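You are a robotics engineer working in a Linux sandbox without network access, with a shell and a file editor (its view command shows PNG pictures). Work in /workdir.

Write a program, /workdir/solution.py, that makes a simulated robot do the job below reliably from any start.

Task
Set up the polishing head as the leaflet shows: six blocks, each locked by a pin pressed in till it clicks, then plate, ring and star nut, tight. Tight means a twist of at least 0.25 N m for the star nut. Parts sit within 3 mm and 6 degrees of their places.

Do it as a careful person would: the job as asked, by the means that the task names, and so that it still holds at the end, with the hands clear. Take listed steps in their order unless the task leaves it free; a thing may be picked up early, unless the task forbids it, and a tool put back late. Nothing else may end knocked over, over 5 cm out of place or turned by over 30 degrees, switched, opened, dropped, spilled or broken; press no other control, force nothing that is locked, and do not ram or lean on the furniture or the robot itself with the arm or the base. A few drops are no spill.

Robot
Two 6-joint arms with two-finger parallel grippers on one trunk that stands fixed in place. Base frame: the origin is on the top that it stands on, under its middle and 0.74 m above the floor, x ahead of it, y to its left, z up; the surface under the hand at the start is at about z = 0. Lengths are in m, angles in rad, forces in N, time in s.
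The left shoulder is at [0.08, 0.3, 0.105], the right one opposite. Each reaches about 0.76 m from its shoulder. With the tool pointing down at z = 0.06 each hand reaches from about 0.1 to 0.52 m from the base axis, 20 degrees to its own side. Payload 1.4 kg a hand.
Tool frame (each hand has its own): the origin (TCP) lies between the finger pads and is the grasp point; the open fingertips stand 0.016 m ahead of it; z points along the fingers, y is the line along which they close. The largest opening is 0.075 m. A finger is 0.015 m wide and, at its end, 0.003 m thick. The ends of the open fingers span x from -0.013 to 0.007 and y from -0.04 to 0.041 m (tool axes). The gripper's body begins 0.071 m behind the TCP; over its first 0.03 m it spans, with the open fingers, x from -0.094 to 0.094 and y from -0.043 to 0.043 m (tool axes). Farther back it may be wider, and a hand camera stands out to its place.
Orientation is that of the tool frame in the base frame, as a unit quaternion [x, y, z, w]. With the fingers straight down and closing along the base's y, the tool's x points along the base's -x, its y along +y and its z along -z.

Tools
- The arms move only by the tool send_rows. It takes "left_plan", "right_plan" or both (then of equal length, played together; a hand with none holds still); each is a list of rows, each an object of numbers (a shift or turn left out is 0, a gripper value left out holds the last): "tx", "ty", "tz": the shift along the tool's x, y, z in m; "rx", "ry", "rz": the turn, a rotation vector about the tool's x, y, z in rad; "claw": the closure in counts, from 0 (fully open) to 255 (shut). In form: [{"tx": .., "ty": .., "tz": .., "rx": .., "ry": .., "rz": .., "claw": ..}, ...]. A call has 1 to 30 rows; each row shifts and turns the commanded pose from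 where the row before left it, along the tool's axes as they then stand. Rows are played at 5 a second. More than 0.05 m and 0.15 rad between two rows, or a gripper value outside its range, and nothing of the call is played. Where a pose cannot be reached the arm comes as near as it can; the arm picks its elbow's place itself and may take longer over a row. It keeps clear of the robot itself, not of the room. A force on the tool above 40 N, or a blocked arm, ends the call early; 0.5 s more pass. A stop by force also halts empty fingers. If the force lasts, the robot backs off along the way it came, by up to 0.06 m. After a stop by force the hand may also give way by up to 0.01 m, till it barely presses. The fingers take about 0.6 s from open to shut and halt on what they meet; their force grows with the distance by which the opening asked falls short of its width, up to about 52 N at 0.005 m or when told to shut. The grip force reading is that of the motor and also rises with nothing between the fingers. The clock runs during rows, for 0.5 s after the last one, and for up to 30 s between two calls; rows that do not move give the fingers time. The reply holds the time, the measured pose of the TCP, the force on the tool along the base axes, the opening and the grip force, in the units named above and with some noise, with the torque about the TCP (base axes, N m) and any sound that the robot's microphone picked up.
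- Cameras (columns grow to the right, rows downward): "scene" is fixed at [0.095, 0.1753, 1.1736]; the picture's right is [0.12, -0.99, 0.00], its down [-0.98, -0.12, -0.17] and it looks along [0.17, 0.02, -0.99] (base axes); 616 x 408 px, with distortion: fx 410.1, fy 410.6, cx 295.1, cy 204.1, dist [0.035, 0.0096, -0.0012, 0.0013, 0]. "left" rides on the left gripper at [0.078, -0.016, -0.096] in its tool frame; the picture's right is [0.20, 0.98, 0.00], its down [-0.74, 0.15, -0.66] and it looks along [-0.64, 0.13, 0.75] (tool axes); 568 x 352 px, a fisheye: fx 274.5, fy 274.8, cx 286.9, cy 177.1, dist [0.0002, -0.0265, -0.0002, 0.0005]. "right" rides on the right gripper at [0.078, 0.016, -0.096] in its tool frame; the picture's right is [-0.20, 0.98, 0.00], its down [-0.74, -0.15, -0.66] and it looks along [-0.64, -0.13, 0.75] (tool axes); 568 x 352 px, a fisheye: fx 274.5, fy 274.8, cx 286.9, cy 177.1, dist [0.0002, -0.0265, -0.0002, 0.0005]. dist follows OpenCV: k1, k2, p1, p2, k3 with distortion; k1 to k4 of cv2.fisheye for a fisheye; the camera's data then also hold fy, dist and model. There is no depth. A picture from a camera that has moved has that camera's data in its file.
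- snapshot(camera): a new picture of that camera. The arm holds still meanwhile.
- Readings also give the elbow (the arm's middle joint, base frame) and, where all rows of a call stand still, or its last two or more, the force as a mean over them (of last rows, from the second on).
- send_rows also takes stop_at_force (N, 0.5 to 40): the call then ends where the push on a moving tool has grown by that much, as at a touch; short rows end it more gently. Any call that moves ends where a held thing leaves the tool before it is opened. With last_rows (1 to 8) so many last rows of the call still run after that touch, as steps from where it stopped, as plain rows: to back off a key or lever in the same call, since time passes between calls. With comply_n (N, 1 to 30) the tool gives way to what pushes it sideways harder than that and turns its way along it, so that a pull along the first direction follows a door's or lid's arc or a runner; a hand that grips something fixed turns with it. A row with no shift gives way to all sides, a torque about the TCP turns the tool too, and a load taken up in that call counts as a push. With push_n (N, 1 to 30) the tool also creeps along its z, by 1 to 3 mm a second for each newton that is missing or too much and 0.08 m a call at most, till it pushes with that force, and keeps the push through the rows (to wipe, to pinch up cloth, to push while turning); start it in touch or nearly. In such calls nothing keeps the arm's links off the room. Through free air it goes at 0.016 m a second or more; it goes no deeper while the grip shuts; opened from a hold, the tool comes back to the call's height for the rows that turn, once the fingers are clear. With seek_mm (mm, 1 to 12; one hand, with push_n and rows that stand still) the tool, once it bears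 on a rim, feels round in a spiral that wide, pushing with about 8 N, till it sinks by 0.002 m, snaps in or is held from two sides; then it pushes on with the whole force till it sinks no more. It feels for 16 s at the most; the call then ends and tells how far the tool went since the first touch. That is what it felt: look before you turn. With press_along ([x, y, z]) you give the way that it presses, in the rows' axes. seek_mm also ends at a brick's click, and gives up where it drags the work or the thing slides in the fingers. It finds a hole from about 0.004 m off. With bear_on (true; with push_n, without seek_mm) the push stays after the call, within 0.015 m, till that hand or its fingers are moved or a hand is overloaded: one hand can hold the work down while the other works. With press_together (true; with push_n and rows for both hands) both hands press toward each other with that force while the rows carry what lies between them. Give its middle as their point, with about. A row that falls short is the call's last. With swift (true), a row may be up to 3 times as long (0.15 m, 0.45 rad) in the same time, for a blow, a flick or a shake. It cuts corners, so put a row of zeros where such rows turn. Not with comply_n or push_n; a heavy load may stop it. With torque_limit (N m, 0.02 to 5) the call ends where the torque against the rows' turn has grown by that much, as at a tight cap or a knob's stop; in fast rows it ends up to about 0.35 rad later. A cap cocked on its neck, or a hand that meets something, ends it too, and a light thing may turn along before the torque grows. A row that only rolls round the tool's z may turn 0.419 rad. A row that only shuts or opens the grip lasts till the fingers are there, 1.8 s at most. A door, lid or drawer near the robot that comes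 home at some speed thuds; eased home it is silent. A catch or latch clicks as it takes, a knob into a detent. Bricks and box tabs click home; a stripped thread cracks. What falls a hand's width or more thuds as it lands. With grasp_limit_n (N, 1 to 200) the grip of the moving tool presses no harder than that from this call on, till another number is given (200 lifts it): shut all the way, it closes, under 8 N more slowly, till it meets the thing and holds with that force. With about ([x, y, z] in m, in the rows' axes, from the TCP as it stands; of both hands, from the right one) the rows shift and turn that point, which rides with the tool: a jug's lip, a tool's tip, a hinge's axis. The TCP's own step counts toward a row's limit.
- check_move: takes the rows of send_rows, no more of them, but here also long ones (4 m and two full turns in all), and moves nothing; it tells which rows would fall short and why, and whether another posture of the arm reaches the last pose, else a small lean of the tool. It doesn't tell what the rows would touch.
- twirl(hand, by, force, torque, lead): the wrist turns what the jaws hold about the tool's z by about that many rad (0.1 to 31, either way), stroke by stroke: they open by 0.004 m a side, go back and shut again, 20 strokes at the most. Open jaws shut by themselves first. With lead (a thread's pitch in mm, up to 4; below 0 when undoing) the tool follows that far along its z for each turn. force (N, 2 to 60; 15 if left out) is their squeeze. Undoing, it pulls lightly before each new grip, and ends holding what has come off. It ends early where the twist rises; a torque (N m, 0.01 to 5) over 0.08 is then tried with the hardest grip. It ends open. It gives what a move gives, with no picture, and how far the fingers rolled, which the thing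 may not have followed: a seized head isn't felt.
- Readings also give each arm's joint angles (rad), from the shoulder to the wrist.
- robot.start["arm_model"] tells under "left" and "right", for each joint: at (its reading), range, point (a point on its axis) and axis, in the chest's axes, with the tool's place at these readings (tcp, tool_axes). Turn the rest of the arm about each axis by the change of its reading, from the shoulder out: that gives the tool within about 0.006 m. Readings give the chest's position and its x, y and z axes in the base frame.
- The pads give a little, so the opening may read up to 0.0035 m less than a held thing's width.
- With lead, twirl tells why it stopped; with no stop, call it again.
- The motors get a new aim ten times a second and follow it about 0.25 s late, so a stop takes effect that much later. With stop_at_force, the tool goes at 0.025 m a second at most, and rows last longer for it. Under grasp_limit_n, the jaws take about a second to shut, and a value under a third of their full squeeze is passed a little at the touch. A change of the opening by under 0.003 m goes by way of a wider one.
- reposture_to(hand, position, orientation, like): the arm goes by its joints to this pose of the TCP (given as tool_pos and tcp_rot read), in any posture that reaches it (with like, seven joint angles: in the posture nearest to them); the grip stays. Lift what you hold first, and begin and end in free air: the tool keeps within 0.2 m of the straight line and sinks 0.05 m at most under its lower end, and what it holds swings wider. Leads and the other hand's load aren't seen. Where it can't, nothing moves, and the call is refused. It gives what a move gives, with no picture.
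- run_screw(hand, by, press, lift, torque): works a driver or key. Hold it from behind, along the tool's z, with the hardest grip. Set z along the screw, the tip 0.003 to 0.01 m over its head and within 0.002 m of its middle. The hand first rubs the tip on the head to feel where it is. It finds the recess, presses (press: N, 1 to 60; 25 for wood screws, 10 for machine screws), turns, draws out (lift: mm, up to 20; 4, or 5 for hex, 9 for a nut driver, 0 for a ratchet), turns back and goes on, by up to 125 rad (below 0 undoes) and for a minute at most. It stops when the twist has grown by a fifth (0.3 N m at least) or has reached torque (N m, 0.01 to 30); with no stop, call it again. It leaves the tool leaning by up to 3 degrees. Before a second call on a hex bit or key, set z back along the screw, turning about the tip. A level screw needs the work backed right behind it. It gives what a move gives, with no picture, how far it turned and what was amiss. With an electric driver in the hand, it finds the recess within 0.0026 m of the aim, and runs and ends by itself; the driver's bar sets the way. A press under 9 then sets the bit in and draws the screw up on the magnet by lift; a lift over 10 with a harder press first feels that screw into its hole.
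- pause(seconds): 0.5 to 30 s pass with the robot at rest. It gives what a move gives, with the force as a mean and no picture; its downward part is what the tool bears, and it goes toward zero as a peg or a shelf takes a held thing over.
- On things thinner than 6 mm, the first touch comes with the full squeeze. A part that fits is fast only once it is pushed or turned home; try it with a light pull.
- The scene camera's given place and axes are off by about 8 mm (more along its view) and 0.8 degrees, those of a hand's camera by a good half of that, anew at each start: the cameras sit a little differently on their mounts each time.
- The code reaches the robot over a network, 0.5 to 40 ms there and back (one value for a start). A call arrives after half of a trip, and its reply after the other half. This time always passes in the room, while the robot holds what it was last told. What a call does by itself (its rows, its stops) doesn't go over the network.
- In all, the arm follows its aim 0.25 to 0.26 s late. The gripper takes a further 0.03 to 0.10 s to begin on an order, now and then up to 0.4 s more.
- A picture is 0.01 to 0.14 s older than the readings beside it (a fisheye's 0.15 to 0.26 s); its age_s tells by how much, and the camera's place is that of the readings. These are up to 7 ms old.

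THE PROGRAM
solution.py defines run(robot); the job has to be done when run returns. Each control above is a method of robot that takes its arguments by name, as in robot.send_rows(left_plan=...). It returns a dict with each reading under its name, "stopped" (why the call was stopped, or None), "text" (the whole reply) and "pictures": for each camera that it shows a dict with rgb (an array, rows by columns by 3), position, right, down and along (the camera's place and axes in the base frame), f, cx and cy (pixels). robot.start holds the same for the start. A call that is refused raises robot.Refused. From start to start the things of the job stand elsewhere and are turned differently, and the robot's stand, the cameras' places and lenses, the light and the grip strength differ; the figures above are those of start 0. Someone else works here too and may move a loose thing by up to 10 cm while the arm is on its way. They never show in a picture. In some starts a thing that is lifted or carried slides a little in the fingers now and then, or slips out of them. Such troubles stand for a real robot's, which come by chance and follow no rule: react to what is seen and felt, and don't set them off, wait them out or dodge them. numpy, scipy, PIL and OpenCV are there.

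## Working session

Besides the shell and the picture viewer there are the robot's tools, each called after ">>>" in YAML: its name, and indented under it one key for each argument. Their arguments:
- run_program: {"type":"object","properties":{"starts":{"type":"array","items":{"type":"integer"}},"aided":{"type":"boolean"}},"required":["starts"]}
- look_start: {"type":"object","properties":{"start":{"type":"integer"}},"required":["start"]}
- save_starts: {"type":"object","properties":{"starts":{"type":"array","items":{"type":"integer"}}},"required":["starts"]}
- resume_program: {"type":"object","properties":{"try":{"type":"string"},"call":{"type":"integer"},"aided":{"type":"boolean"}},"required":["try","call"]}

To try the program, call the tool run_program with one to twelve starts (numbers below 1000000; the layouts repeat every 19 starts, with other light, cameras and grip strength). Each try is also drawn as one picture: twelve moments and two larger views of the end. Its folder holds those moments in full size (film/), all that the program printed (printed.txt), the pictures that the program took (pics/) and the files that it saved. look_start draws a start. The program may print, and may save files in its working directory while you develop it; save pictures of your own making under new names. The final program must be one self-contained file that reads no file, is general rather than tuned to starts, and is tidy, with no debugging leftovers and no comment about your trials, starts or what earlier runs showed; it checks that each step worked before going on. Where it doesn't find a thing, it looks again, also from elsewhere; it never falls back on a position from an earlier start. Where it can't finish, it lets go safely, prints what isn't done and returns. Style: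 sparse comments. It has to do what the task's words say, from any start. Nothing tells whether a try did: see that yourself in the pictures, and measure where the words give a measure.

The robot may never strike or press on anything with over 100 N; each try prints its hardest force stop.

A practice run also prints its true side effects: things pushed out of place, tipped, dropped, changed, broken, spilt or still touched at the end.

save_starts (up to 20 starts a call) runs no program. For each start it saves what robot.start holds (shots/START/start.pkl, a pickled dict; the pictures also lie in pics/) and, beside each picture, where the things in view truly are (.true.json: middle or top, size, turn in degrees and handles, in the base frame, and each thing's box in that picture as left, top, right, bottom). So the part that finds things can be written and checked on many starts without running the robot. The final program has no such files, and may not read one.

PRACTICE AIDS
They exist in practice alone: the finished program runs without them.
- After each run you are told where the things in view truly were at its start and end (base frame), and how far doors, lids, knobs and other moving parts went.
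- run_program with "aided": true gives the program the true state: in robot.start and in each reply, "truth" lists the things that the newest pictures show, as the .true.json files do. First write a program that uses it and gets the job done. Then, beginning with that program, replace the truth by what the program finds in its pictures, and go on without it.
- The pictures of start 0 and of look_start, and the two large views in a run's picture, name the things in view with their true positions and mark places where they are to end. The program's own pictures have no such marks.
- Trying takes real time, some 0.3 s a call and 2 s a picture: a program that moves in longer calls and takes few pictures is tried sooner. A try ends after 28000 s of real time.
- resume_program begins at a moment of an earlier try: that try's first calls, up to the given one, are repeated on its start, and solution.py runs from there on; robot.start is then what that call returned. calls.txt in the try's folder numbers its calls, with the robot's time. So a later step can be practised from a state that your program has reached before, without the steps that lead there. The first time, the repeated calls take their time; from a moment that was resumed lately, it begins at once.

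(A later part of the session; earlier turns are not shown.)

```bash
cd /workdir && cat src/c_shapes.py src/d_estimate.py src/e_arm.py
```

```text
# ---------------------------------------------------------------- shapes (given in mm)

DISC_TOP, DISC_RADIUS, SLOT_RADIUS, SOCKET_RADIUS = 31.5 * MM, 143 * MM, 82 * MM, 129.74 * MM
SOCKET_TOP, STUD_TOP, PEG_LENGTH = 11.26 * MM, 47.3 * MM, 9.07 * MM
HOLDER_HALF, PIN_IN_HOLDER = np.array([75, 46]) * MM, 4.7 * MM
FALLEN = frame(ry(102.5 * DEG), [0, 0, 15.7 * MM])


def turned(profile, sides=32, at=(0, 0)):
    a = np.arange(sides) * 2 * np.pi / sides
    return np.vstack([np.c_[at[0] + r * np.cos(a), at[1] + r * np.sin(a), np.full(sides, z)] for r, z in profile]) * MM


def wedge(x0, w0, x1, w1, z0, z1):
    return np.array([[x, s * w, z] for x, w in ((x0, w0), (x1, w1)) for s in (-1, 1) for z in (z0, z1)]) * MM


def bore(radius, z, at=(0, 0)):
    return Piece(turned([(radius, z - 0.01), (radius, z)], 24, at), 'black', hole=True)


def head_pieces():
    pieces = [Piece(turned([(143, -10), (143, 0)], 120), 'blue', 0),
              Piece(turned([(43.33, 0), (43.33, 7.41)], 60), 'steel', 7.41 * MM),
              Piece(turned([(5.9, 0), (5.9, 47.3)], 12))]
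    for k in range(6):
        A = upright([0, 0, 0], k * np.pi / 3)
        at = 129.74 * A[:2, 0]
        pieces += [Piece(turned([(9.02, 0), (9.02, 11.26)], 32, at), 'steel', SOCKET_TOP), bore(4.0, 11.26, at)]
        for side in (-1, 1):
            rail = [[x, side * y + w, z] for x, y in ((52.17, 21.18), (117.88, 27.23)) for w in (-1.78, 1.78) for z in (0, 8.76)]
            pieces.append(Piece(apply(A, np.array(rail) * MM), 'steel', 8.76 * MM))
    return pieces


def nut_pieces():
    lobes = [Piece(turned([(5.9, 0), (5.9, 15.2), (5.2, 15.9)], 20, 15 * rz(k * np.pi / 3)[:2, 0]), 'black') for k in range(6)]
    return [Piece(turned([(16.05, 0), (16.05, 16)], 48), 'black'), bore(6.27, 16)] + lobes


SHAPES = {
    'head': head_pieces(),
    'block': [Piece(wedge(-38, 17.78, 38, 24.67, 0, 10.24), 'black'), Piece(wedge(-27.7, 18.1, 27.7, 21.1, 10.24, 57.25), 'red')],
    'pin': [Piece(turned([(3.5, 0), (3.5, 9.07)], 12)), Piece(turned([(13.5, 9.07), (13.5, 11.67), (8.93, 14)]), 'yellow'),
            Piece(turned([(8.93, 14), (8.9, 30.7), (8.06, 32.66), (6.1, 33.5)]), 'yellow')],
    'plate': [Piece(turned([(51, 0), (51, 3.5)], 64), 'any'), Piece(turned([(18, 3.5), (18, 16)])), bore(6.45, 16)],
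    'ring': [Piece(turned([(19.8, 0), (19.8, 10.9)], 48), 'amber'), bore(6.2, 10.9)],
    'nut': nut_pieces(),
    'holder': [Piece(wedge(-75, 46, 75, 46, 0, 14), 'black')],
}

# One finger, level by level from its tip: z, back edge, inner face and outer face. Its front edge is straight.
FINGER = [(13.4, -3.5, -0.65, 1.95), (6.5, -12.1, -0.25, 3.3), (-3.8, -22.2, 0.35, 4.3), (-41, -55.4, 2.5, 19.75), (-71, -94, 2.5, 32)]


def finger_levels(width, side):
    return np.array([[[x, side * (width / MM / 2 + y), z] for x, y in
                      ((6.3 + z / 64, inner), (6.3 + z / 64, outer), (back, 0.4 * inner + 0.6 * outer), (back, inner))]
                     for z, back, inner, outer in FINGER]) * MM


@functools.cache
def finger_pieces(width):
    pieces = [Piece(wedge(-94, 60, 8, 60, -101, -60))]
    for side in (-1, 1):
        levels = finger_levels(width, side)
        pieces += [Piece(np.vstack(levels[k:k + 2]), 'black', -39 * MM) for k in range(len(levels) - 1)]
    return pieces


def box_points(low, high, spacing):
    axes = [np.linspace(a, b, int((b - a) / spacing) + 2) for a, b in zip(low, high)]
    X = np.array(list(itertools.product(*axes)))
    return X[((X == low) | (X == high)).any(1)] * MM


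@functools.cache
def hand_points(hand, width):
    """Points all over the fingers, the gripper's body, its camera and the wrist, in the tool's frame."""
    points = [box_points((-94, -45, -101), (8, 45, -65), 18), box_points((-80, -36, -260), (-8, 36, -101), 40),
              box_points((60, -17, -130), (96, 17, -78), 16) - [0, 16 * MM * SIDE[hand], 0]]
    for side in (-1, 1):
        levels = finger_levels(width, side)
        levels[0, :, 2] = 15 * MM
        for low, high in zip(levels, levels[1:]):
            for share in np.linspace(0, 1, int((low[0, 2] - high[0, 2]) / (5 * MM)) + 1, endpoint=False):
                ring = low + share * (high - low)
                points.append(np.linspace(ring[1], ring[2], int((ring[1, 0] - ring[2, 0]) / (10 * MM)) + 2))
                points.append(ring[[0, 3]])
    return np.vstack(points)


@functools.cache
def load_points(kind):
    points = []
    for piece in SHAPES[kind]:
        corners = piece.points[::1 if len(piece.points) < 10 else 3]
        pairs = itertools.combinations(corners, 2) if len(corners) == 8 else []
        points += [corners] + [np.linspace(a, b, 8) for a, b in pairs]
    return np.vstack(points)
# ---------------------------------------------------------------- what is known, and how well

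def spread(sideways, height, lean, yaw):
    """Six deviations of a pose from mm and degrees."""
    return np.array([sideways * MM, sideways * MM, height * MM, lean * DEG, lean * DEG, yaw * DEG])


class Estimate:
    """One Kalman filter over the errors of the arms, the cameras and the things."""

    def __init__(self):
        self.P, self.nodes = np.zeros((0, 0)), []

    def add(self, node, deviations):
        node.estimate, node.span = self, slice(len(self.P), len(self.P) + len(deviations))
        self.P = np.pad(self.P, (0, len(deviations)))
        self.nodes.append(node)
        self.loosen(node.span, deviations)

    def loosen(self, span, deviations, keep=1.0):
        """Keeps that share of these errors and adds new ones, given one by one or as the columns of a matrix."""
        errors = np.diag(deviations) if np.ndim(deviations) == 1 else deviations
        self.P[span] *= keep
        self.P[:, span] *= keep
        self.P[span, span] += errors @ errors.T

    def update(self, H, info, pull, certain=True):
        PH = self.P @ H.T
        gain = PH @ np.linalg.inv(np.eye(len(H)) + info @ H @ PH)
        step = gain @ pull
        if certain:
            self.P -= gain @ info @ PH.T
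            self.P = (self.P + self.P.T) / 2
        for node in self.nodes:
            node.nudge(step[node.span])


class Body:
    """Something whose pose is estimated, lying on the table or riding on a parent."""

    place, fallen = None, False

    def __init__(self, estimate, T, deviations, parent=None, kind=None):
        self.T, self.parent, self.kind = T, parent, kind
        estimate.add(self, deviations)

    @property
    def rest(self):
        """How it rests on the table."""
        return FALLEN if self.fallen else np.eye(4)

    @property
    def pose(self):
        return self.T if self.parent is None else self.parent.pose @ self.T

    @property
    def pieces(self):
        return finger_pieces(round(self.parent.width, 4)) if self.kind == 'fingers' else SHAPES[self.kind]

    def carried(self):
        if self.parent is None:
            return np.zeros((6, len(self.estimate.P)))
        return adjoint(inv(self.T)) @ self.parent.jacobian()

    def jacobian(self):
        J = self.carried()
        J[:, self.span] += np.eye(6)
        return J

    def nudge(self, step):
        self.T = self.T @ twist(step)

    def loosen(self, deviations, keep=1.0):
        self.estimate.loosen(self.span, adjoint(inv(self.rest)) * deviations, keep)

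    def put(self, T, deviations, parent=None):
        self.T, self.parent = T, parent
        self.loosen(deviations, keep=0.0)

    def attach(self, parent):
        pose, J, A = self.pose, self.jacobian(), np.eye(len(self.estimate.P))
        self.T, self.parent = pose if parent is None else inv(parent.pose) @ pose, parent
        A[self.span] = J - self.carried()
        self.estimate.P = A @ self.estimate.P @ A.T
# ---------------------------------------------------------------- the arms

OPEN = 0.075
FRICTION = np.array([[-0.28, -0.83, -1.0, -0.75, -0.65, -0.58], [0.28, 0.68, 0.72, 0.62, 0.6, 0.58]]) * DEG
BACKLASH = np.array([0.12, 0.1, 0.1, 0.08, 0.08, 0.06]) * DEG
WEIGHT = {'block': 1.5, 'pin': 0.3, 'plate': 3.0, 'ring': 0.6, 'nut': 0.3}
STIFFNESS = np.array([80.0, 80.0, 80.0, 10.0, 10.0, 10.0])
SHOULDER = np.eye(6)[1]
GEAR_GIVE = 0.06
LOCAL_ERROR, LOCAL_RANGE = 0.25 * DEG, 40 * DEG


class Trouble(Exception):
    """A step could not be done as planned."""


class Blocked(Trouble):
    """The robot did not play a move to its end."""


class Arm:
    """Moves in the joints' own readings. The true joints differ by offsets, sag and a local error, all estimated."""

    def __init__(self, robot, estimate, hand):
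        self.robot, self.hand = robot, hand
        self.errors = np.r_[np.zeros(6), np.zeros(4), np.zeros(6)]
        estimate.add(self, np.r_[np.full(6, 2.2 * DEG), np.full(4, 0.03), np.full(6, LOCAL_ERROR)])
        self.q, self.snapped = None, False
        self.read(robot.start)
        self.command, self.aim, self.bearing = self.q, fk(self.q, hand), np.zeros(6)
        self.drag, self.held, self.grasped = np.zeros((2, 6)), None, 0.0
        reading = frame(Rotation.from_quat(robot.start[hand + '_tcp_rot']).as_matrix(), robot.start[hand + '_tool_pos'])
        mount = inv(reading) @ View(robot.start['pictures'][hand]).given
        self.camera = Body(estimate, mount, spread(4, 4, 0.4, 0.4), self)
        self.fingers = Body(estimate, np.eye(4), np.zeros(6), self, 'fingers')

    def read(self, reply):
        a, s = reply[self.hand + '_joint angles'], SIDE[self.hand]
        q = np.array([-s * a[0], a[1], a[3], a[4], s * (a[5] - np.pi / 2), s * a[6]])
        if self.q is not None:
            keep = np.exp(-np.linalg.norm(q - self.q) / LOCAL_RANGE)
            self.errors[10:] *= keep
            self.estimate.loosen(slice(self.span.stop - 6, self.span.stop), np.full(6, LOCAL_ERROR * np.sqrt(1 - keep ** 2)), keep)
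        self.q, self.reply = q, reply
        self.width = reply[self.hand + '_grip_width']
        self.force = np.array(reply.get(self.hand + '_mean force', reply[self.hand + '_ft_force']))

    def error_terms(self, q):
        _, lift, elbow, wrist, sway, _ = np.moveaxis(q, -1, 0)
        forearm = np.sin(lift + elbow - ELBOW_BEND) - 1
        terms = np.broadcast_to(np.c_[np.eye(6), np.zeros((6, 4)), np.eye(6)], q.shape + (16,)).copy()
        for k, sag in enumerate(((np.sin(lift) + forearm) / 2, forearm, -np.sin(lift + elbow + wrist), np.sin(sway))):
            terms[..., 1 + k, 6 + k] = sag
        return terms

    def true_joints(self, q):
        return q + self.error_terms(q) @ self.errors

    def slack(self, q, lag):
        """What the gears give under the torque that lag and gravity put on them."""
        q = self.true_joints(q)
        gravity = np.array([0, -0.055, -0.05, 0.185 * np.sin(q[1:4].sum() - np.pi), 0.113 * np.sin(q[4]), 0])
        return GEAR_GIVE * lag + BACKLASH * (np.tanh((lag + gravity) / (0.15 * DEG)) + [0, 1, 1, 0, 0, 0])

    @property
    def links(self):
        return self.q - self.slack(self.q, self.command - self.q)

    @property
    def pose(self):
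        return fk(self.true_joints(self.links), self.hand)

    @property
    def dropped(self):
        return self.held is not None and self.width < self.grasped / 2

    def jacobian(self):
        J = np.zeros((6, len(self.estimate.P)))
        J[:, self.span] = joint_twists(self.true_joints(self.q), self.hand) @ self.error_terms(self.q)
        return J

    def nudge(self, step):
        self.errors += step

    def joints_for(self, T):
        """The joint readings at which the tool truly has this pose."""
        q = ik(T, self.hand)
        return q - self.error_terms(q) @ self.errors

    def outline(self, width=None):
        """Points all over the hand and what it holds."""
        points = hand_points(self.hand, round(width or self.width, 3))
        return np.vstack([points, apply(self.held.T, load_points(self.held.kind))]) if self.held else points

    def call(self, name, **arguments):
        try:
            reply = getattr(self.robot, name)(**arguments)
        except self.robot.Refused as refusal:
            raise Blocked(f'the {self.hand} arm refused: {refusal}')
        self.read(reply)
        self.snapped |= any('heard' in line and ('snap' in line or 'click' in line) for line in reply['text'].splitlines())
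        return reply

    def rows(self, commands):
        rows = []
        for q in commands:
            start, T = self.aim, fk(q, self.hand)
            step = untwist(inv(start) @ T)
            n = int(max(np.linalg.norm(step[:3]) / 0.048, np.linalg.norm(step[3:]) / 0.145)) + 1
            for k in range(1, n + 1):
                step = untwist(inv(self.aim) @ between(start, T, k / n)).round(4)
                self.aim = self.aim @ twist(step)
                rows.append(dict(zip(('tx', 'ty', 'tz', 'rx', 'ry', 'rz'), step.tolist())))
        return rows

    def play(self, commands, check=False, **stops):
        rows = self.rows(commands)
        self.command = commands[-1]
        for first in range(0, len(rows), 30):
            plan = {self.hand + '_plan': rows[first:first + 30]}
            if check and 'fall short' in self.robot.check_move(**plan)['text']:
                self.resume()
                raise Blocked(f'the {self.hand} arm cannot go that way')
            reply = self.call('send_rows', **plan, **stops)
            if reply['stopped'] or 'out of reach' in reply['text']:
                self.resume()
                if self.dropped:
                    raise Trouble(f'the {self.held.kind} has slipped from the fingers')
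                if stops:
                    break
                raise Blocked(f'the {self.hand} arm was stopped')
        return reply

    def resume(self):
        """Sets the command, unknown after a stop, to where the arm is."""
        self.aim = T = fk(self.q, self.hand)
        self.command, self.bearing = self.q, np.zeros(6)
        with contextlib.suppress(Blocked):
            self.call('reposture_to', hand=self.hand, position=T[:3, 3].tolist(), like=list(self.reply[self.hand + '_joint angles']),
                      orientation=Rotation.from_matrix(T[:3, :3]).as_quat().tolist())

    def band(self, q):
        """How far each joint trails its command, either way. The shoulder's friction grows with its load."""
        return np.sort(FRICTION * [1, 1 + np.sin(q[1]), 1, 1, 1, 1] + self.drag, 0)

    def follow(self, path, push=None, rest=3, **options):
        """Plays a joint path with commands that run ahead by what friction holds back.

        push: the further lead that exerts a force at the end. Without it the way is free and the friction is learned."""
        start, last = self.q, self.links
        lead, commands, run = self.command - self.q - self.bearing, [], np.zeros(6)
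        self.drag *= np.exp(-(np.linalg.norm(path[-1] - start) / LOCAL_RANGE) ** 2)
        bearing = np.zeros(6) if push is None else push.copy()
        if self.held:
            bearing += self.bear(WEIGHT[self.held.kind] * UP, self.held.T[:3, 3], path[-1])
        for q, extra in zip(path, np.linspace(self.bearing, bearing, len(path) + 1)[1:]):
            lead = np.clip(lead + 10 * (q - last), *self.band(q))
            run = np.where(run * (q - last) >= 0, run, 0) + q - last
            commands.append(np.clip(q + lead + extra + self.slack(q, lead + extra), LOW + 0.004, HIGH - 0.004))
            last = q
        self.bearing = bearing
        reply = self.play(commands + commands[-1:] * rest, **options)
        if push is None and rest > 1:
            side = np.array([[-1], [1]])
            slid = (side * run > 0.25 * DEG) & (abs(self.q - start) > 0.15 * DEG)
            error = slid * np.clip(self.command - self.q - bearing - self.band(last), -1.5 * DEG, 1.5 * DEG)
            self.drag = np.clip(self.drag + 0.5 * error, -1.5 * DEG, 1.5 * DEG)
        return reply

    def bear(self, force, point, q=None):
        """The lead of the command at which a point of the tool exerts this force."""
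        return self.motion(point, q)[:3].T @ force / STIFFNESS

    def line(self, T, step=0.012, start=None):
        start = self.pose if start is None else start
        size = untwist(inv(start) @ T)
        n = int(max(np.linalg.norm(size[:3]) / step, np.linalg.norm(size[3:]) / (5 * step))) + 1
        path = self.joints_for(np.array([between(start, T, k / n) for k in range(1, n + 1)]))
        if np.isnan(path).any():
            raise Trouble(f'the {self.hand} arm cannot reach that far')
        return list(path)

    def glide(self, T, step=0.012, push=None, rest=3, **options):
        return self.follow(self.line(T, step), push, rest, **options)

    def miss(self, T, point=np.zeros(3)):
        """What is left to go for a point of the tool, and the turn that is left, in the base frame."""
        pose = self.pose
        return np.r_[apply(T, point) - apply(pose, point), rotvec(T[:3, :3] @ pose[:3, :3].T)]

    def motion(self, point, q=None):
        """How a point of the tool shifts and turns in the base frame for each joint's turn."""
        q = self.true_joints(self.q if q is None else q)
        return np.kron(np.eye(2), fk(q, self.hand)[:3, :3]) @ adjoint(shift(*-point)) @ joint_twists(q, self.hand)

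    def settle(self, T, tolerance, point=np.zeros(3), tries=4):
        """Works off what friction left. Shoulder and elbow move by jerks, so the wrist does the fine part."""
        for _ in range(tries):
            miss = self.miss(T, point)
            if np.linalg.norm(miss / tolerance) < 1.3:
                return True
            A, b = self.motion(point) / tolerance[:, None], miss / tolerance
            for free in ([0, 3, 4, 5], [0, 1, 3, 4, 5], [0, 1, 2, 3, 4, 5]):
                step = np.zeros(6)
                step[free] = np.linalg.solve(A[:, free].T @ A[:, free] + np.eye(len(free)) / (1.5 * DEG) ** 2, A[:, free].T @ b)
                if np.linalg.norm(A @ step - b) < 0.8:
                    break
            self.follow([self.links + step])
        return np.linalg.norm(self.miss(T, point) / tolerance) < 1.3

    def arc(self, point):
        """The way that a point of the tool goes for each metre that the shoulder alone lowers it."""
        way = self.motion(point)[:3, 1]
        return way / -way[2]

    def sink(self, point, depth, force):
        """Lowers a point and bears down on it by the shoulder alone, so that no other joint's friction leads it astray."""
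        turn = SHOULDER * -depth / self.motion(point)[2, 1]
        self.follow(list(np.linspace(self.links, self.links + turn, 4)[1:]), SHOULDER * self.bear(-force * UP, point), 2)

    def press(self, force):
        """Lets the robot push straight down by itself, then takes the command over again."""
        along = self.pose[:3, :3].T @ -UP
        self.call('send_rows', **{self.hand + '_plan': [{}] * 8}, push_n=force, press_along=along.tolist())
        self.resume()

    def claw(self, width):
        self.call('send_rows', **{self.hand + '_plan': [{'claw': round(255 * (1 - np.clip(width / OPEN, 0, 1)))}, {}]})
```

```bash
cd /workdir && cat src/f_scene.py src/g_plan.py
```

```text
# ---------------------------------------------------------------- keeping track of the things

ON_TABLE = {'head': spread(10, 1, 0.15, 6), 'block': spread(10, 0.3, 0.2, 12), 'pin': spread(10, 0.3, 0.5, 0),
            'plate': spread(10, 0.3, 0.2, 0), 'ring': spread(10, 0.3, 0.2, 0), 'nut': spread(10, 0.3, 0.2, 15),
            'holder': spread(12, 0.3, 0.2, 10), 'fallen': spread(10, 0.3, 0.7, 15)}
EDGE_BIAS = 0.15


@functools.cache
def box_of(kind):
    return np.min([piece.low for piece in SHAPES[kind]], 0), np.max([piece.high for piece in SHAPES[kind]], 0)


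@functools.cache
def bounds(kind):
    centre = np.mean(box_of(kind), 0)[:, 0]
    return centre, max(np.linalg.norm(piece.points - centre, axis=1).max() for piece in SHAPES[kind])


class Scene:
    def __init__(self, robot):
        self.robot, self.estimate = robot, Estimate()
        self.arms = {hand: Arm(robot, self.estimate, hand) for hand in SIDE}
        self.things, self.head, self.lost = [], None, []
        self.probe = Body(self.estimate, np.eye(4), np.zeros(6))

    def add(self, kind, T):
        thing = Body(self.estimate, T, np.zeros(6), kind=kind)
        self.lay(thing, T)
        self.things.append(thing)
        if kind == 'head':
            self.head = thing
        for pin in self.loose('pin') if kind == 'holder' else []:
            if not pin.fallen and abs(pin.T[2, 3] - self.footing('pin', pin.T[:3, 3])) > 2 * MM:
                self.lay(pin, pin.T)
        return thing

    def lay(self, thing, T):
        """Takes a thing to rest on the table near that pose."""
        thing.fallen = lean_of(T) > 45 * DEG
        if thing.fallen:
            thing.put(upright([*T[:2, 3], 0], np.arctan2(T[1, 2], T[0, 2])) @ FALLEN, ON_TABLE['fallen'])
        else:
            thing.put(upright([*T[:2, 3], self.footing(thing.kind, T[:3, 3])], yaw_of(T)), ON_TABLE[thing.kind])

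    def forget(self, thing):
        print(f'A {thing.kind} has to be looked for again.')
        self.things.remove(thing)
        self.lost.append(thing.pose[:3, 3])

    def loose(self, kind=None):
        return [thing for thing in self.things if thing.parent is None and thing is not self.head and kind in (None, thing.kind)]

    def lacks(self, kind):
        return sum(thing.kind == kind for thing in self.things) < WANTED[kind]

    def footing(self, kind, place):
        """How high over the table a thing's frame lies there: a pin may stand in its holder."""
        held = any((abs(apply(inv(holder.T), place)[:2]) < HOLDER_HALF).all() for holder in self.loose('holder'))
        return {'head': DISC_TOP, 'pin': held * PIN_IN_HOLDER}.get(kind, 0.0)

    def in_front(self, camera, thing, Z):
        """Pieces of other things that may hide this one or lie right behind it."""
        back, pieces = inv(camera.pose), []
        centre, radius = bounds(thing.kind) if thing.kind in SHAPES else (np.zeros(3), 0.0)
        centre = apply(Z, centre)
        for other in self.things if radius else []:
            P = back @ other.pose
            middle, size = bounds(other.kind)
            middle = apply(P, middle)
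            angle = np.arccos(np.clip(unit(middle) @ unit(centre), -1, 1))
            if other is not thing and angle < 1.3 * (size / np.linalg.norm(middle) + radius / np.linalg.norm(centre)):
                pieces += placed(other.pieces, P)
        if camera.parent and radius:
            pieces += placed(camera.parent.fingers.pieces, inv(camera.T))
        return pieces

    def fit(self, view, camera, thing, start=None):
        """Fits a thing's outline near where it is expected, or near a start pose in the camera's frame."""
        Z = inv(camera.pose) @ thing.pose
        H = thing.jacobian() - adjoint(inv(Z)) @ camera.jacobian()
        S = H @ self.estimate.P @ H.T + np.diag(spread(0.1, 0.1, 0.05, 0.05) ** 2)
        radius = bounds(thing.kind)[1] if thing.kind in SHAPES else 0.04
        scale = view.f[0] / np.linalg.norm(Z[:3, 3])
        blur = scale * np.sqrt(np.trace(S[:3, :3]) + radius ** 2 * np.trace(S[3:, 3:]) / 2)
        reach = np.clip(1.5 * blur, 3.5, max(3.5, min(0.55 * radius * scale, 36))) if start is None else 5
        reaches = [int(r + 0.5) for r in np.geomspace(reach, 2, int(np.log(reach / 2) / 0.45) + 2)]
        pieces, others = thing.pieces, self.in_front(camera, thing, Z if start is None else start)
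        if thing.kind == 'head' and reach > 13:
            start = fit_pose(view, pieces[:2], Z, S, others, [r for r in reaches if r > 9], start).T
            reaches = [12, 8, 5, 3, 2]
        fit = fit_pose(view, pieces, Z, S, others, reaches, start)
        ray = unit(inv(Z)[:3, 3])
        noise = np.diag(spread(0.1, 0.1, 0.1, 0.1) ** 2 * (25 if thing.kind == 'fingers' else 1))
        noise[:3, :3] += (EDGE_BIAS / scale) ** 2 * (np.eye(3) + np.outer(ray, ray) * (view.f[0] / scale / radius) ** 2)
        soften = np.linalg.inv(np.eye(6) + fit.info @ noise)
        fit.update = H, soften @ fit.info, soften @ (fit.info + np.linalg.inv(S)) @ untwist(inv(Z) @ fit.T)
        fit.moved = np.linalg.norm(rotvec(Z[:3, :3].T @ fit.T[:3, :3])) > 2 * DEG and thing.kind == 'head'
        fit.good = fit.count >= 14 and fit.share > (0.45 if thing.kind == 'head' else 0.5 if thing.fallen else 0.6) and fit.strain < 6
        fit.gone = fit.seen >= 14 and (fit.share < 0.45 or fit.strain >= 6)
        return fit

    def measure(self, view, camera, thing, start=None):
        fit = self.fit(view, camera, thing, start)
        if fit.good and fit.moved:
            self.estimate.update(*fit.update, certain=False)
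            fit = self.fit(view, camera, thing)
        if fit.good:
            self.estimate.update(*fit.update)
        return fit

    def picture(self, name):
        return View(self.robot.snapshot(camera=name)['pictures'][name])

    def look(self, arm, view=None):
        """Takes a picture with the hand's camera and refits all that it shows; returns each thing's fit."""
        view = view or self.picture(arm.hand)
        if arm.width > 0.05 and not arm.held and np.trace(self.estimate.P[arm.camera.span, arm.camera.span][:3, :3]) > MM ** 2:
            self.measure(view, arm.camera, arm.fingers)
        if self.head:
            self.head.loosen(spread(0.1, 0, 0, 0.05))
        if arm.held:
            arm.held.loosen(spread(0.3, 0.3, 0.5, 0.5))
        back, fits = inv(arm.camera.pose), {}
        for thing in sorted(self.things, key=lambda t: (t is not self.head, np.linalg.norm(apply(back, t.pose[:3, 3])))):
            centre, radius = bounds(thing.kind)
            centre = apply(back @ thing.pose, centre)
            if np.linalg.norm(centre) < min(0.6, 22 * radius) and unit(centre)[2] > 0.55 - radius / np.linalg.norm(centre):
                fits[thing] = self.measure(view, arm.camera, thing)
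        if arm.held and fits[arm.held].seen >= 20 and not fits[arm.held].good:
            fits[arm.held] = self.refit_held(view, arm)
        return fits

    def refit_held(self, view, arm):
        """Looks for a thing that has slid or swung in the fingers."""
        thing, starts = arm.held, []
        thing.loosen(spread(3, 3, 6, 6))
        for swing, slide in itertools.product((0, -10, 10, -22, 22), (0, 5, 11)):
            starts.append(inv(arm.camera.T) @ frame(ry(swing * DEG), PAD + slide * MM * UP) @ shift(*-PAD) @ thing.T)
        fit = max((self.fit(view, arm.camera, thing, start) for start in starts), key=lambda fit: fit.good * fit.count)
        if fit.good:
            self.estimate.update(*fit.update, certain=False)
        return self.measure(view, arm.camera, thing)

    def clearance(self, points, skip=(), far=0.03):
        """Least distance from these points to the things, up to `far`."""
        least, points = far, np.ascontiguousarray(points.T)
        low, high = points.min(1), points.max(1)
        for thing in self.things:
            T, (centre, radius) = thing.pose, bounds(thing.kind)
            centre = apply(T, centre)
            if thing in skip or np.maximum(low - centre, centre - high).max() > radius + least:
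                continue
            X = T[:3, :3].T @ (points - T[:3, 3:])
            corners = box_of(thing.kind)
            X = X[:, ((X > corners[0] - least) & (X < corners[1] + least)).all(0)]
            for piece in thing.pieces if X.size else []:
                near = X[:, ((X > piece.low - least) & (X < piece.high + least)).all(0)]
                if near.size and not piece.hole:
                    least = min(least, piece.gap(near.T).min())
        return least
# ---------------------------------------------------------------- grips and ways

PAD = np.array([1.0, 0.0, 9.0]) * MM
TOE = np.array([-38.0, 0.0, 0.0]) * MM
TRAVEL_HEIGHT = 0.112
ANY_TURN = np.array([upright([0, 0, 0], k * 12 * DEG) for k in range(30)])
TURNS = {'block': ANY_TURN[:1], 'nut': ANY_TURN[::5]}
RELAY_COST, HOPELESS = 8.0, 50.0
ELBOW_FOLDED = 154 * DEG
STROKE, PITCH = 120 * DEG, 1.75 * MM
LEAN = {'pin': 13, 'plate': -9, 'ring': -12, 'nut': 0}


def places(kind):
    """Where the things of a kind belong, in the head's frame."""
    if kind in ('block', 'pin'):
        seat = shift(SLOT_RADIUS) if kind == 'block' else shift(SOCKET_RADIUS, 0, SOCKET_TOP - PEG_LENGTH)
        return [upright([0, 0, 0], k * 60 * DEG) @ seat for k in range(6)]
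    return [shift(0, 0, {'plate': 10.2, 'ring': 26.4, 'nut': 37.5}[kind] * MM)]


def toe_down(out, height, angle):
    """A block's pose in its slot, drawn outward and standing on the edge of its narrow end (mm, mm, degrees)."""
    return shift(out * MM, 0, height * MM) @ frame(ry(-angle * DEG), TOE) @ shift(*-TOE)


def mouth(kind):
    """How far above its place a round part first meets the socket or the stud."""
    return PEG_LENGTH if kind == 'pin' else STUD_TOP - places(kind)[0][2, 3]


def at_mouth(kind, heading, ahead, aside, height, lean=1.0):
    """A round part's pose at the mouth of its place (mm), leaning so that an edge dips in as it slides along the heading."""
    turn = upright([0, 0, 0], heading)
    return shift(0, 0, mouth(kind)) @ turn @ frame(ry(lean * LEAN[kind] * DEG), np.array([ahead, aside, height]) * MM) @ inv(turn)


def screwed(angle):
    """How the nut moves when it is turned clockwise."""
    return upright([0, 0, -PITCH * angle / (2 * np.pi)], -angle)


def approach(kind, at, pose, heading):
    """Two poses through which a thing comes to the place `at`, where it ends turned as `pose`."""
    if kind == 'block':
        return pose @ toe_down(22, 17, 14), pose @ toe_down(0, 2, 12)
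    hover = shift(8 * MM * (kind == 'pin'), 0, mouth(kind) + (30 if kind == 'plate' else 14) * MM)
    return at @ hover @ inv(at) @ pose, pose @ at_mouth(kind, heading, -2, 0, -1)


@functools.cache
def grips(kind, fallen=False):
    """Tool poses in a thing's frame, each with the width that it grips. The steepest ones are a last resort."""
    heights, holds, tilts = ([28], [(0, 17.8)], (-60, -72, 76, 88, 102)) if fallen else {
        'block': ([38], [(0, 40), (90, 55.4), (180, 40), (270, 55.4)], (-25, -12, 0, 10, 20, 30, 42)),
        'pin': ([24, 29], [(0, 17.8)], (-25, -12, 0, 8, 15, 22, 30, 40)),
        'plate': ([12.5], [(0, 36)], (0, 8, 15, 22, 30, 40)),
        'ring': ([10], [(0, 40)], (-12, 0, 8, 15, 22, 30, 40)),
        'nut': ([10.5], [(0, 37.8)], (0, 8, 15, 22, 30, 40)),
    }[kind]
    return [SimpleNamespace(T=tool([0, 0, height * MM], yaw * DEG, tilt * DEG) @ shift(*-PAD), width=width * MM, fallen=fallen,
                            cost=0.0 if fallen else ((tilt - 8) / 25) ** 2 + 20 * (tilt > 35) + 0.3 * heights.index(height))
            for height in heights for yaw, width in holds for tilt in tilts]


def body_gap(arm, q, width):
    """Room between the hand and the robot's bases, pole and parked hand, both as read and as it truly stands."""
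    T = fk(q, arm.hand)
    if min(np.hypot(T[0, 3] - 0.06, abs(T[1, 3]) - 0.3), np.hypot(*T[:2, 3])) > 0.27:
        return 0.1
    gaps = []
    for pose, slack in ((T, 0.0), (fk(arm.true_joints(q), arm.hand), 0.008)):
        x, y, z = apply(pose, hand_points(arm.hand, round(width, 3))[::2]).T
        gaps.append(slack + np.min([np.hypot(x - 0.06, abs(y) - 0.3) - 0.074 + np.maximum(z - 0.15, 0),
                                    np.hypot(x, y) - np.where(z < 0.07, 0.08, 0.055),
                                    np.hypot(x - 0.22, y + 0.46 * SIDE[arm.hand]) - 0.12]))
    return min(gaps)


def strain(arm, T):
    """How awkward the arm's posture is for tool poses; infinite where it cannot take them."""
    q = arm.joints_for(T)
    room = np.minimum(q - LOW, HIGH - q)
    room[..., 2] = np.minimum(ELBOW_FOLDED - q[..., 2], (q[..., 2] - ELBOW_BEND - 12 * DEG) / 2)
    cost = 3 * np.exp(-room / (6 * DEG)).sum(-1) + 0.15 * q[..., 5] ** 2 + q[..., 4] ** 2
    return np.where(room.min(-1) > 2.5 * DEG, cost, np.inf)


def reachable(arm, T, width):
    return strain(arm, T) < np.inf and body_gap(arm, arm.joints_for(T), width) > 0


def ladder(arm, T, width, height, upright_for=0.02):
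    """Poses rising from T. Higher up the tool leans as far as it must to stay in reach."""
    poses, lean = [T], 0.0
    outward = T[:3, 3] - arm_base(arm.hand)
    axis = unit(np.cross(outward, UP))
    for rise in np.linspace(0, height, int(height / 0.012) + 2)[1:]:
        for change in sorted(np.arange(-9, 9.1, 1.5) * DEG, key=abs) if rise > upright_for else [0.0]:
            pose = frame(rot((lean + change) * axis) @ T[:3, :3], T[:3, 3] + rise * UP)
            if reachable(arm, pose, width):
                poses.append(pose)
                lean += change
                break
        else:
            return None
    return poses


class Planner:
    def __init__(self, scene):
        self.scene, self.barred = scene, []

    def way_up(self, arm, thing, T, hold, width, loaded):
        way = ladder(arm, T, width, max(0.03, TRAVEL_HEIGHT - (T @ inv(hold))[2, 3]))
        moving = hand_points(arm.hand, width)
        if loaded:
            moving = np.vstack([moving, apply(inv(hold), load_points(thing.kind))])
        if way and self.scene.clearance(np.vstack([apply(P, moving) for P in way[1:]]), [thing, self.scene.head], MM) > 0.5 * MM:
            return way

    def stance(self, arm, thing, at, hold, width, entering=False, near=None, rough=False):
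        """The best tool pose for a thing at a pose, held as `hold` says. Unless rough, with a clear way in and out."""
        if np.linalg.norm(at[:2, 3] - arm_base(arm.hand)[:2]) > 0.66:
            return None
        kind, width, options, best = thing.kind, round(min(width, OPEN), 3), [], None
        poses = at @ (ANY_TURN if entering and kind == 'nut' else TURNS.get(kind, ANY_TURN))
        for quarter in range(4 if entering and LEAN.get(kind) else 1):
            heading = np.arctan2(-hold[1, 0], -hold[0, 0]) + quarter * np.pi / 2
            tools = np.stack([poses, *(approach(kind, at, poses, heading) if entering else ())], 1) @ hold
            costs = strain(arm, tools).max(1) + 0.8 * (quarter % 2)
            if kind == 'nut' and (entering or thing.place is not None):
                costs = np.max([costs] + [strain(arm, poses @ screwed(share * STROKE) @ hold) for share in (0.25, 0.5, 0.75, 1)], 0)
            if near is not None:
                costs += 3 * np.arccos(np.clip(((tools[:, 0, :3, :3] * near[:3, :3]).sum((1, 2)) - 1) / 2, -1, 1))
            options += zip(costs, poses, tools, itertools.repeat(heading))
        for cost, pose, tools, heading in sorted(options, key=lambda option: option[0]):
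            limit, T = best.cost - (0.6 if rough else 0.1) if best else np.inf, tools[0]
            if cost >= limit:
                break
            if any(arm is other and np.linalg.norm(untwist(inv(T) @ P) / spread(15, 15, 6, 12)) < 1 for other, P in self.barred):
                continue
            X = np.vstack([apply(P, hand_points(arm.hand, width)) for P in tools[::2]])
            gap = self.scene.clearance(X, [thing], 0.012)
            cost += 6 * np.exp(-gap / (2.5 * MM))
            if gap < 0.5 * MM or X[:, 2].min() < MM or cost >= limit or not all(reachable(arm, P, width) for P in tools):
                continue
            if entering:
                sight = np.linspace((tools[-1] @ inv(hold))[:3, 3] + 0.01 * UP, (tools[-1] @ arm.camera.T)[:3, 3], 14)
                cost += 1.0 * (self.scene.clearance(sight, [thing, self.scene.head], MM) < 0)
            way = cost < limit and (rough or self.way_up(arm, thing, T, hold, width, not entering))
            if way and entering and not rough:
                way = self.way_up(arm, thing, tools[1], hold, width, True)
            if way:
                best = SimpleNamespace(cost=cost, T=T, pose=pose, heading=heading, way=way, gap=gap, width=width)
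        return best

    def taking(self, arm, thing, grip, at=None, near=None, rough=False):
        options = []
        for play, extra in ((0.026, 0.0), (0.012, 1.0)):
            found = self.stance(arm, thing, thing.pose if at is None else at, grip.T, grip.width + play, False, near, rough)
            if found:
                found.cost += extra
                options.append(found)
                if found.gap > 5 * MM:
                    break
        return min(options, key=lambda found: found.cost, default=None)

    def fitting(self, arm, thing, place, hold, width, near=None, rough=False):
        return self.stance(arm, thing, self.scene.head.pose @ places(thing.kind)[place], hold, width + 0.007, True, near, rough)

    def next_move(self, kind):
        """The thing to move next, its arm and grip, and its goal: a place on the head or a spot on the way there.

        The free places are shared out among all the things first. Rough costs are checked only where they matter."""
        things = [thing for thing in self.scene.things if thing.kind == kind and thing.place is None]
        if not things:
            return None
        taken = [thing.place for thing in self.scene.things if thing.kind == kind]
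        free = [k for k in range(len(places(kind))) if k not in taken]
        hands = [(arm, grip) for arm in self.scene.arms.values() for fallen in {thing.fallen for thing in things} for grip in grips(kind, fallen)]
        unsuited = np.array([[0.0 if grip.fallen == thing.fallen else np.inf for _, grip in hands] for thing in things])

        @functools.cache
        def cost(taking, index, k, rough):
            arm, grip = hands[k]
            if taking:
                found = not unsuited[index, k] and self.taking(arm, things[index], grip, rough=rough)
            else:
                found = self.fitting(arm, things[0], free[index], grip.T, grip.width, rough=rough)
            return found.cost + grip.cost / 2 if found else np.inf

        take = np.array([[cost(True, i, k, True) for k in range(len(hands))] for i in range(len(things))])
        fit = np.array([[cost(False, j, k, True) for k in range(len(hands))] for j in range(len(free))])
        relay_cost = np.full((len(take), len(fit)), RELAY_COST)
        while True:
            entry = unsuited[:, None] + fit[None]
            direct = take[:, None] + entry
            relayed = take.min(1)[:, None] + entry.min(2) + relay_cost
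            total = np.minimum(direct.min(2), relayed)
            shares = linear_sum_assignment(np.minimum(total, HOPELESS + np.minimum(entry.min(2), HOPELESS)))
            pairs = [pair for pair in zip(*shares) if total[pair] < np.inf]
            if not pairs:
                return None
            i, j = min(pairs, key=lambda pair: (not things[pair[0]].fallen, relayed[pair] < direct[pair].min(), -entry[pair].min()))
            if relayed[i, j] < direct[i, j].min():
                givers, takers = ([k for k in np.argsort(row)[:5] if row[k] < row.min() + 2] for row in (take[i], entry[i, j]))
                take[i, givers], fit[j, takers] = [cost(True, i, k, False) for k in givers], [cost(False, j, k, False) for k in takers]
                if take[i, givers].sum() + fit[j, takers].sum() < np.inf:
                    move = self.relay(things[i], [hands[k] for k in givers], [hands[k] for k in takers])
                    if move:
                        return move
                    relay_cost[i, j] = np.inf
            else:
                k = direct[i, j].argmin()
                take[i, k], fit[j, k] = cost(True, i, k, False), cost(False, j, k, False)
                if take[i, k] + fit[j, k] < direct[i, j, k] + 0.3:
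                    return SimpleNamespace(thing=things[i], arm=hands[k][0], grip=hands[k][1], place=free[j], spot=None)

    def free_spots(self, thing):
        radius = np.linalg.norm(apply(thing.rest, load_points(thing.kind))[:, :2], axis=1).max()
        disc = turned([(0, 6), (radius / MM / 2, 6), (radius / MM, 6), (radius / MM, 25)], 12)
        for x, y in itertools.product(np.arange(0.1, 0.5, 0.02), np.arange(-0.5, 0.6, 0.02)):
            room = min(np.hypot(x, y) - 0.09, np.hypot(x - 0.06, abs(y) - 0.3) - 0.13, np.hypot(*self.scene.head.pose[:2, 3] - [x, y]) - DISC_RADIUS) - radius
            if room > 0.012:
                room = min(room, self.scene.clearance(disc + [x, y, 0], [thing], 0.035))
                if room > 0.012:
                    yield np.array([x, y, 0.0]), 3 * np.exp(-(room - 0.012) / 0.008)

    def relay(self, thing, givers, takers):
        """A spot on the table where one of the first grips can leave the thing for one of the second."""
        oblong = thing.kind == 'block' or thing.fallen

        def rough(hands, at):
            def turns(arm):
                outward = at[:3, 3] - arm_base(arm.hand)
                return [0.0, np.pi][:1 + thing.fallen] if oblong else np.arctan2(outward[1], outward[0]) + np.array([0, -1.4, 1.4])
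            return min(strain(arm, np.array([at @ upright([0, 0, 0], turn) @ grip.T for turn in turns(arm)])).min() for arm, grip in hands)

        spots = []
        for p, cost in self.free_spots(thing):
            reach = [min(np.linalg.norm(p[:2] - arm_base(arm.hand)[:2]) for arm, _ in hands) for hands in (givers, takers)]
            if max(reach) < 0.58:
                spots.append((cost + sum(((r - 0.33) / 0.12) ** 2 for r in reach) + np.linalg.norm(p - thing.pose[:3, 3]), cost, p))
        options = []
        for _, cost, p in sorted(spots, key=lambda spot: spot[0])[:25 if oblong else 80]:
            for yaw in np.arange(12) * 30 * DEG if oblong else [0.0]:
                at = upright(p, yaw) @ thing.rest
                options.append((cost + rough(givers, at) + rough(takers, at), cost, at))
        best = None
        for estimate, cost, at in sorted(options, key=lambda option: option[0])[:12]:
            if estimate >= (best.cost if best else np.inf):
                break
            give, take = ([(found.cost, arm, grip) for arm, grip in hands for found in [self.taking(arm, thing, grip, at)] if found]
                          for hands in (givers, takers))
            if give and take:
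                first, arm, grip = min(give, key=lambda option: option[0])
                cost += first + min(option[0] for option in take)
                if cost < (best.cost if best else np.inf):
                    best = SimpleNamespace(thing=thing, arm=arm, grip=grip, place=None, spot=at, cost=cost)
        return best

    def route(self, arm, start, goal):
        """A joint path that keeps the hand and its load clear of everything."""
        moving, middle = arm.outline(), (start + goal) / 2
        detours = [[]] + [[np.r_[q[0], lift, elbow, np.pi - lift - elbow - 0.3, q[4:]] for q in via]
                          for via in ([middle], [start, goal]) for lift, elbow in ((0.15, 1.5), (0.0, 1.35))]
        for detour in detours:
            corners, path = [start] + detour + [goal], []
            for a, b in zip(corners, corners[1:]):
                n = int(np.max(abs(b - a) / [0.07, 0.07, 0.08, 0.09, 0.09, 0.11])) + 2
                path += [a + (b - a) * (1 - np.cos(angle)) / 2 for angle in np.linspace(0, np.pi, n + 1)[1:]]
            gaps = []
            for q in [start] + path:
                X = apply(fk(arm.true_joints(q), arm.hand), moving)
                gaps.append(min(self.scene.clearance(X, [arm.held], 0.015), X[:, 2].min(), body_gap(arm, q, arm.width) + 0.012))
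            if min(gaps) >= min(0.012, gaps[0], gaps[-1]):
                return path
        raise Trouble(f'no clear way for the {arm.hand} arm')
```

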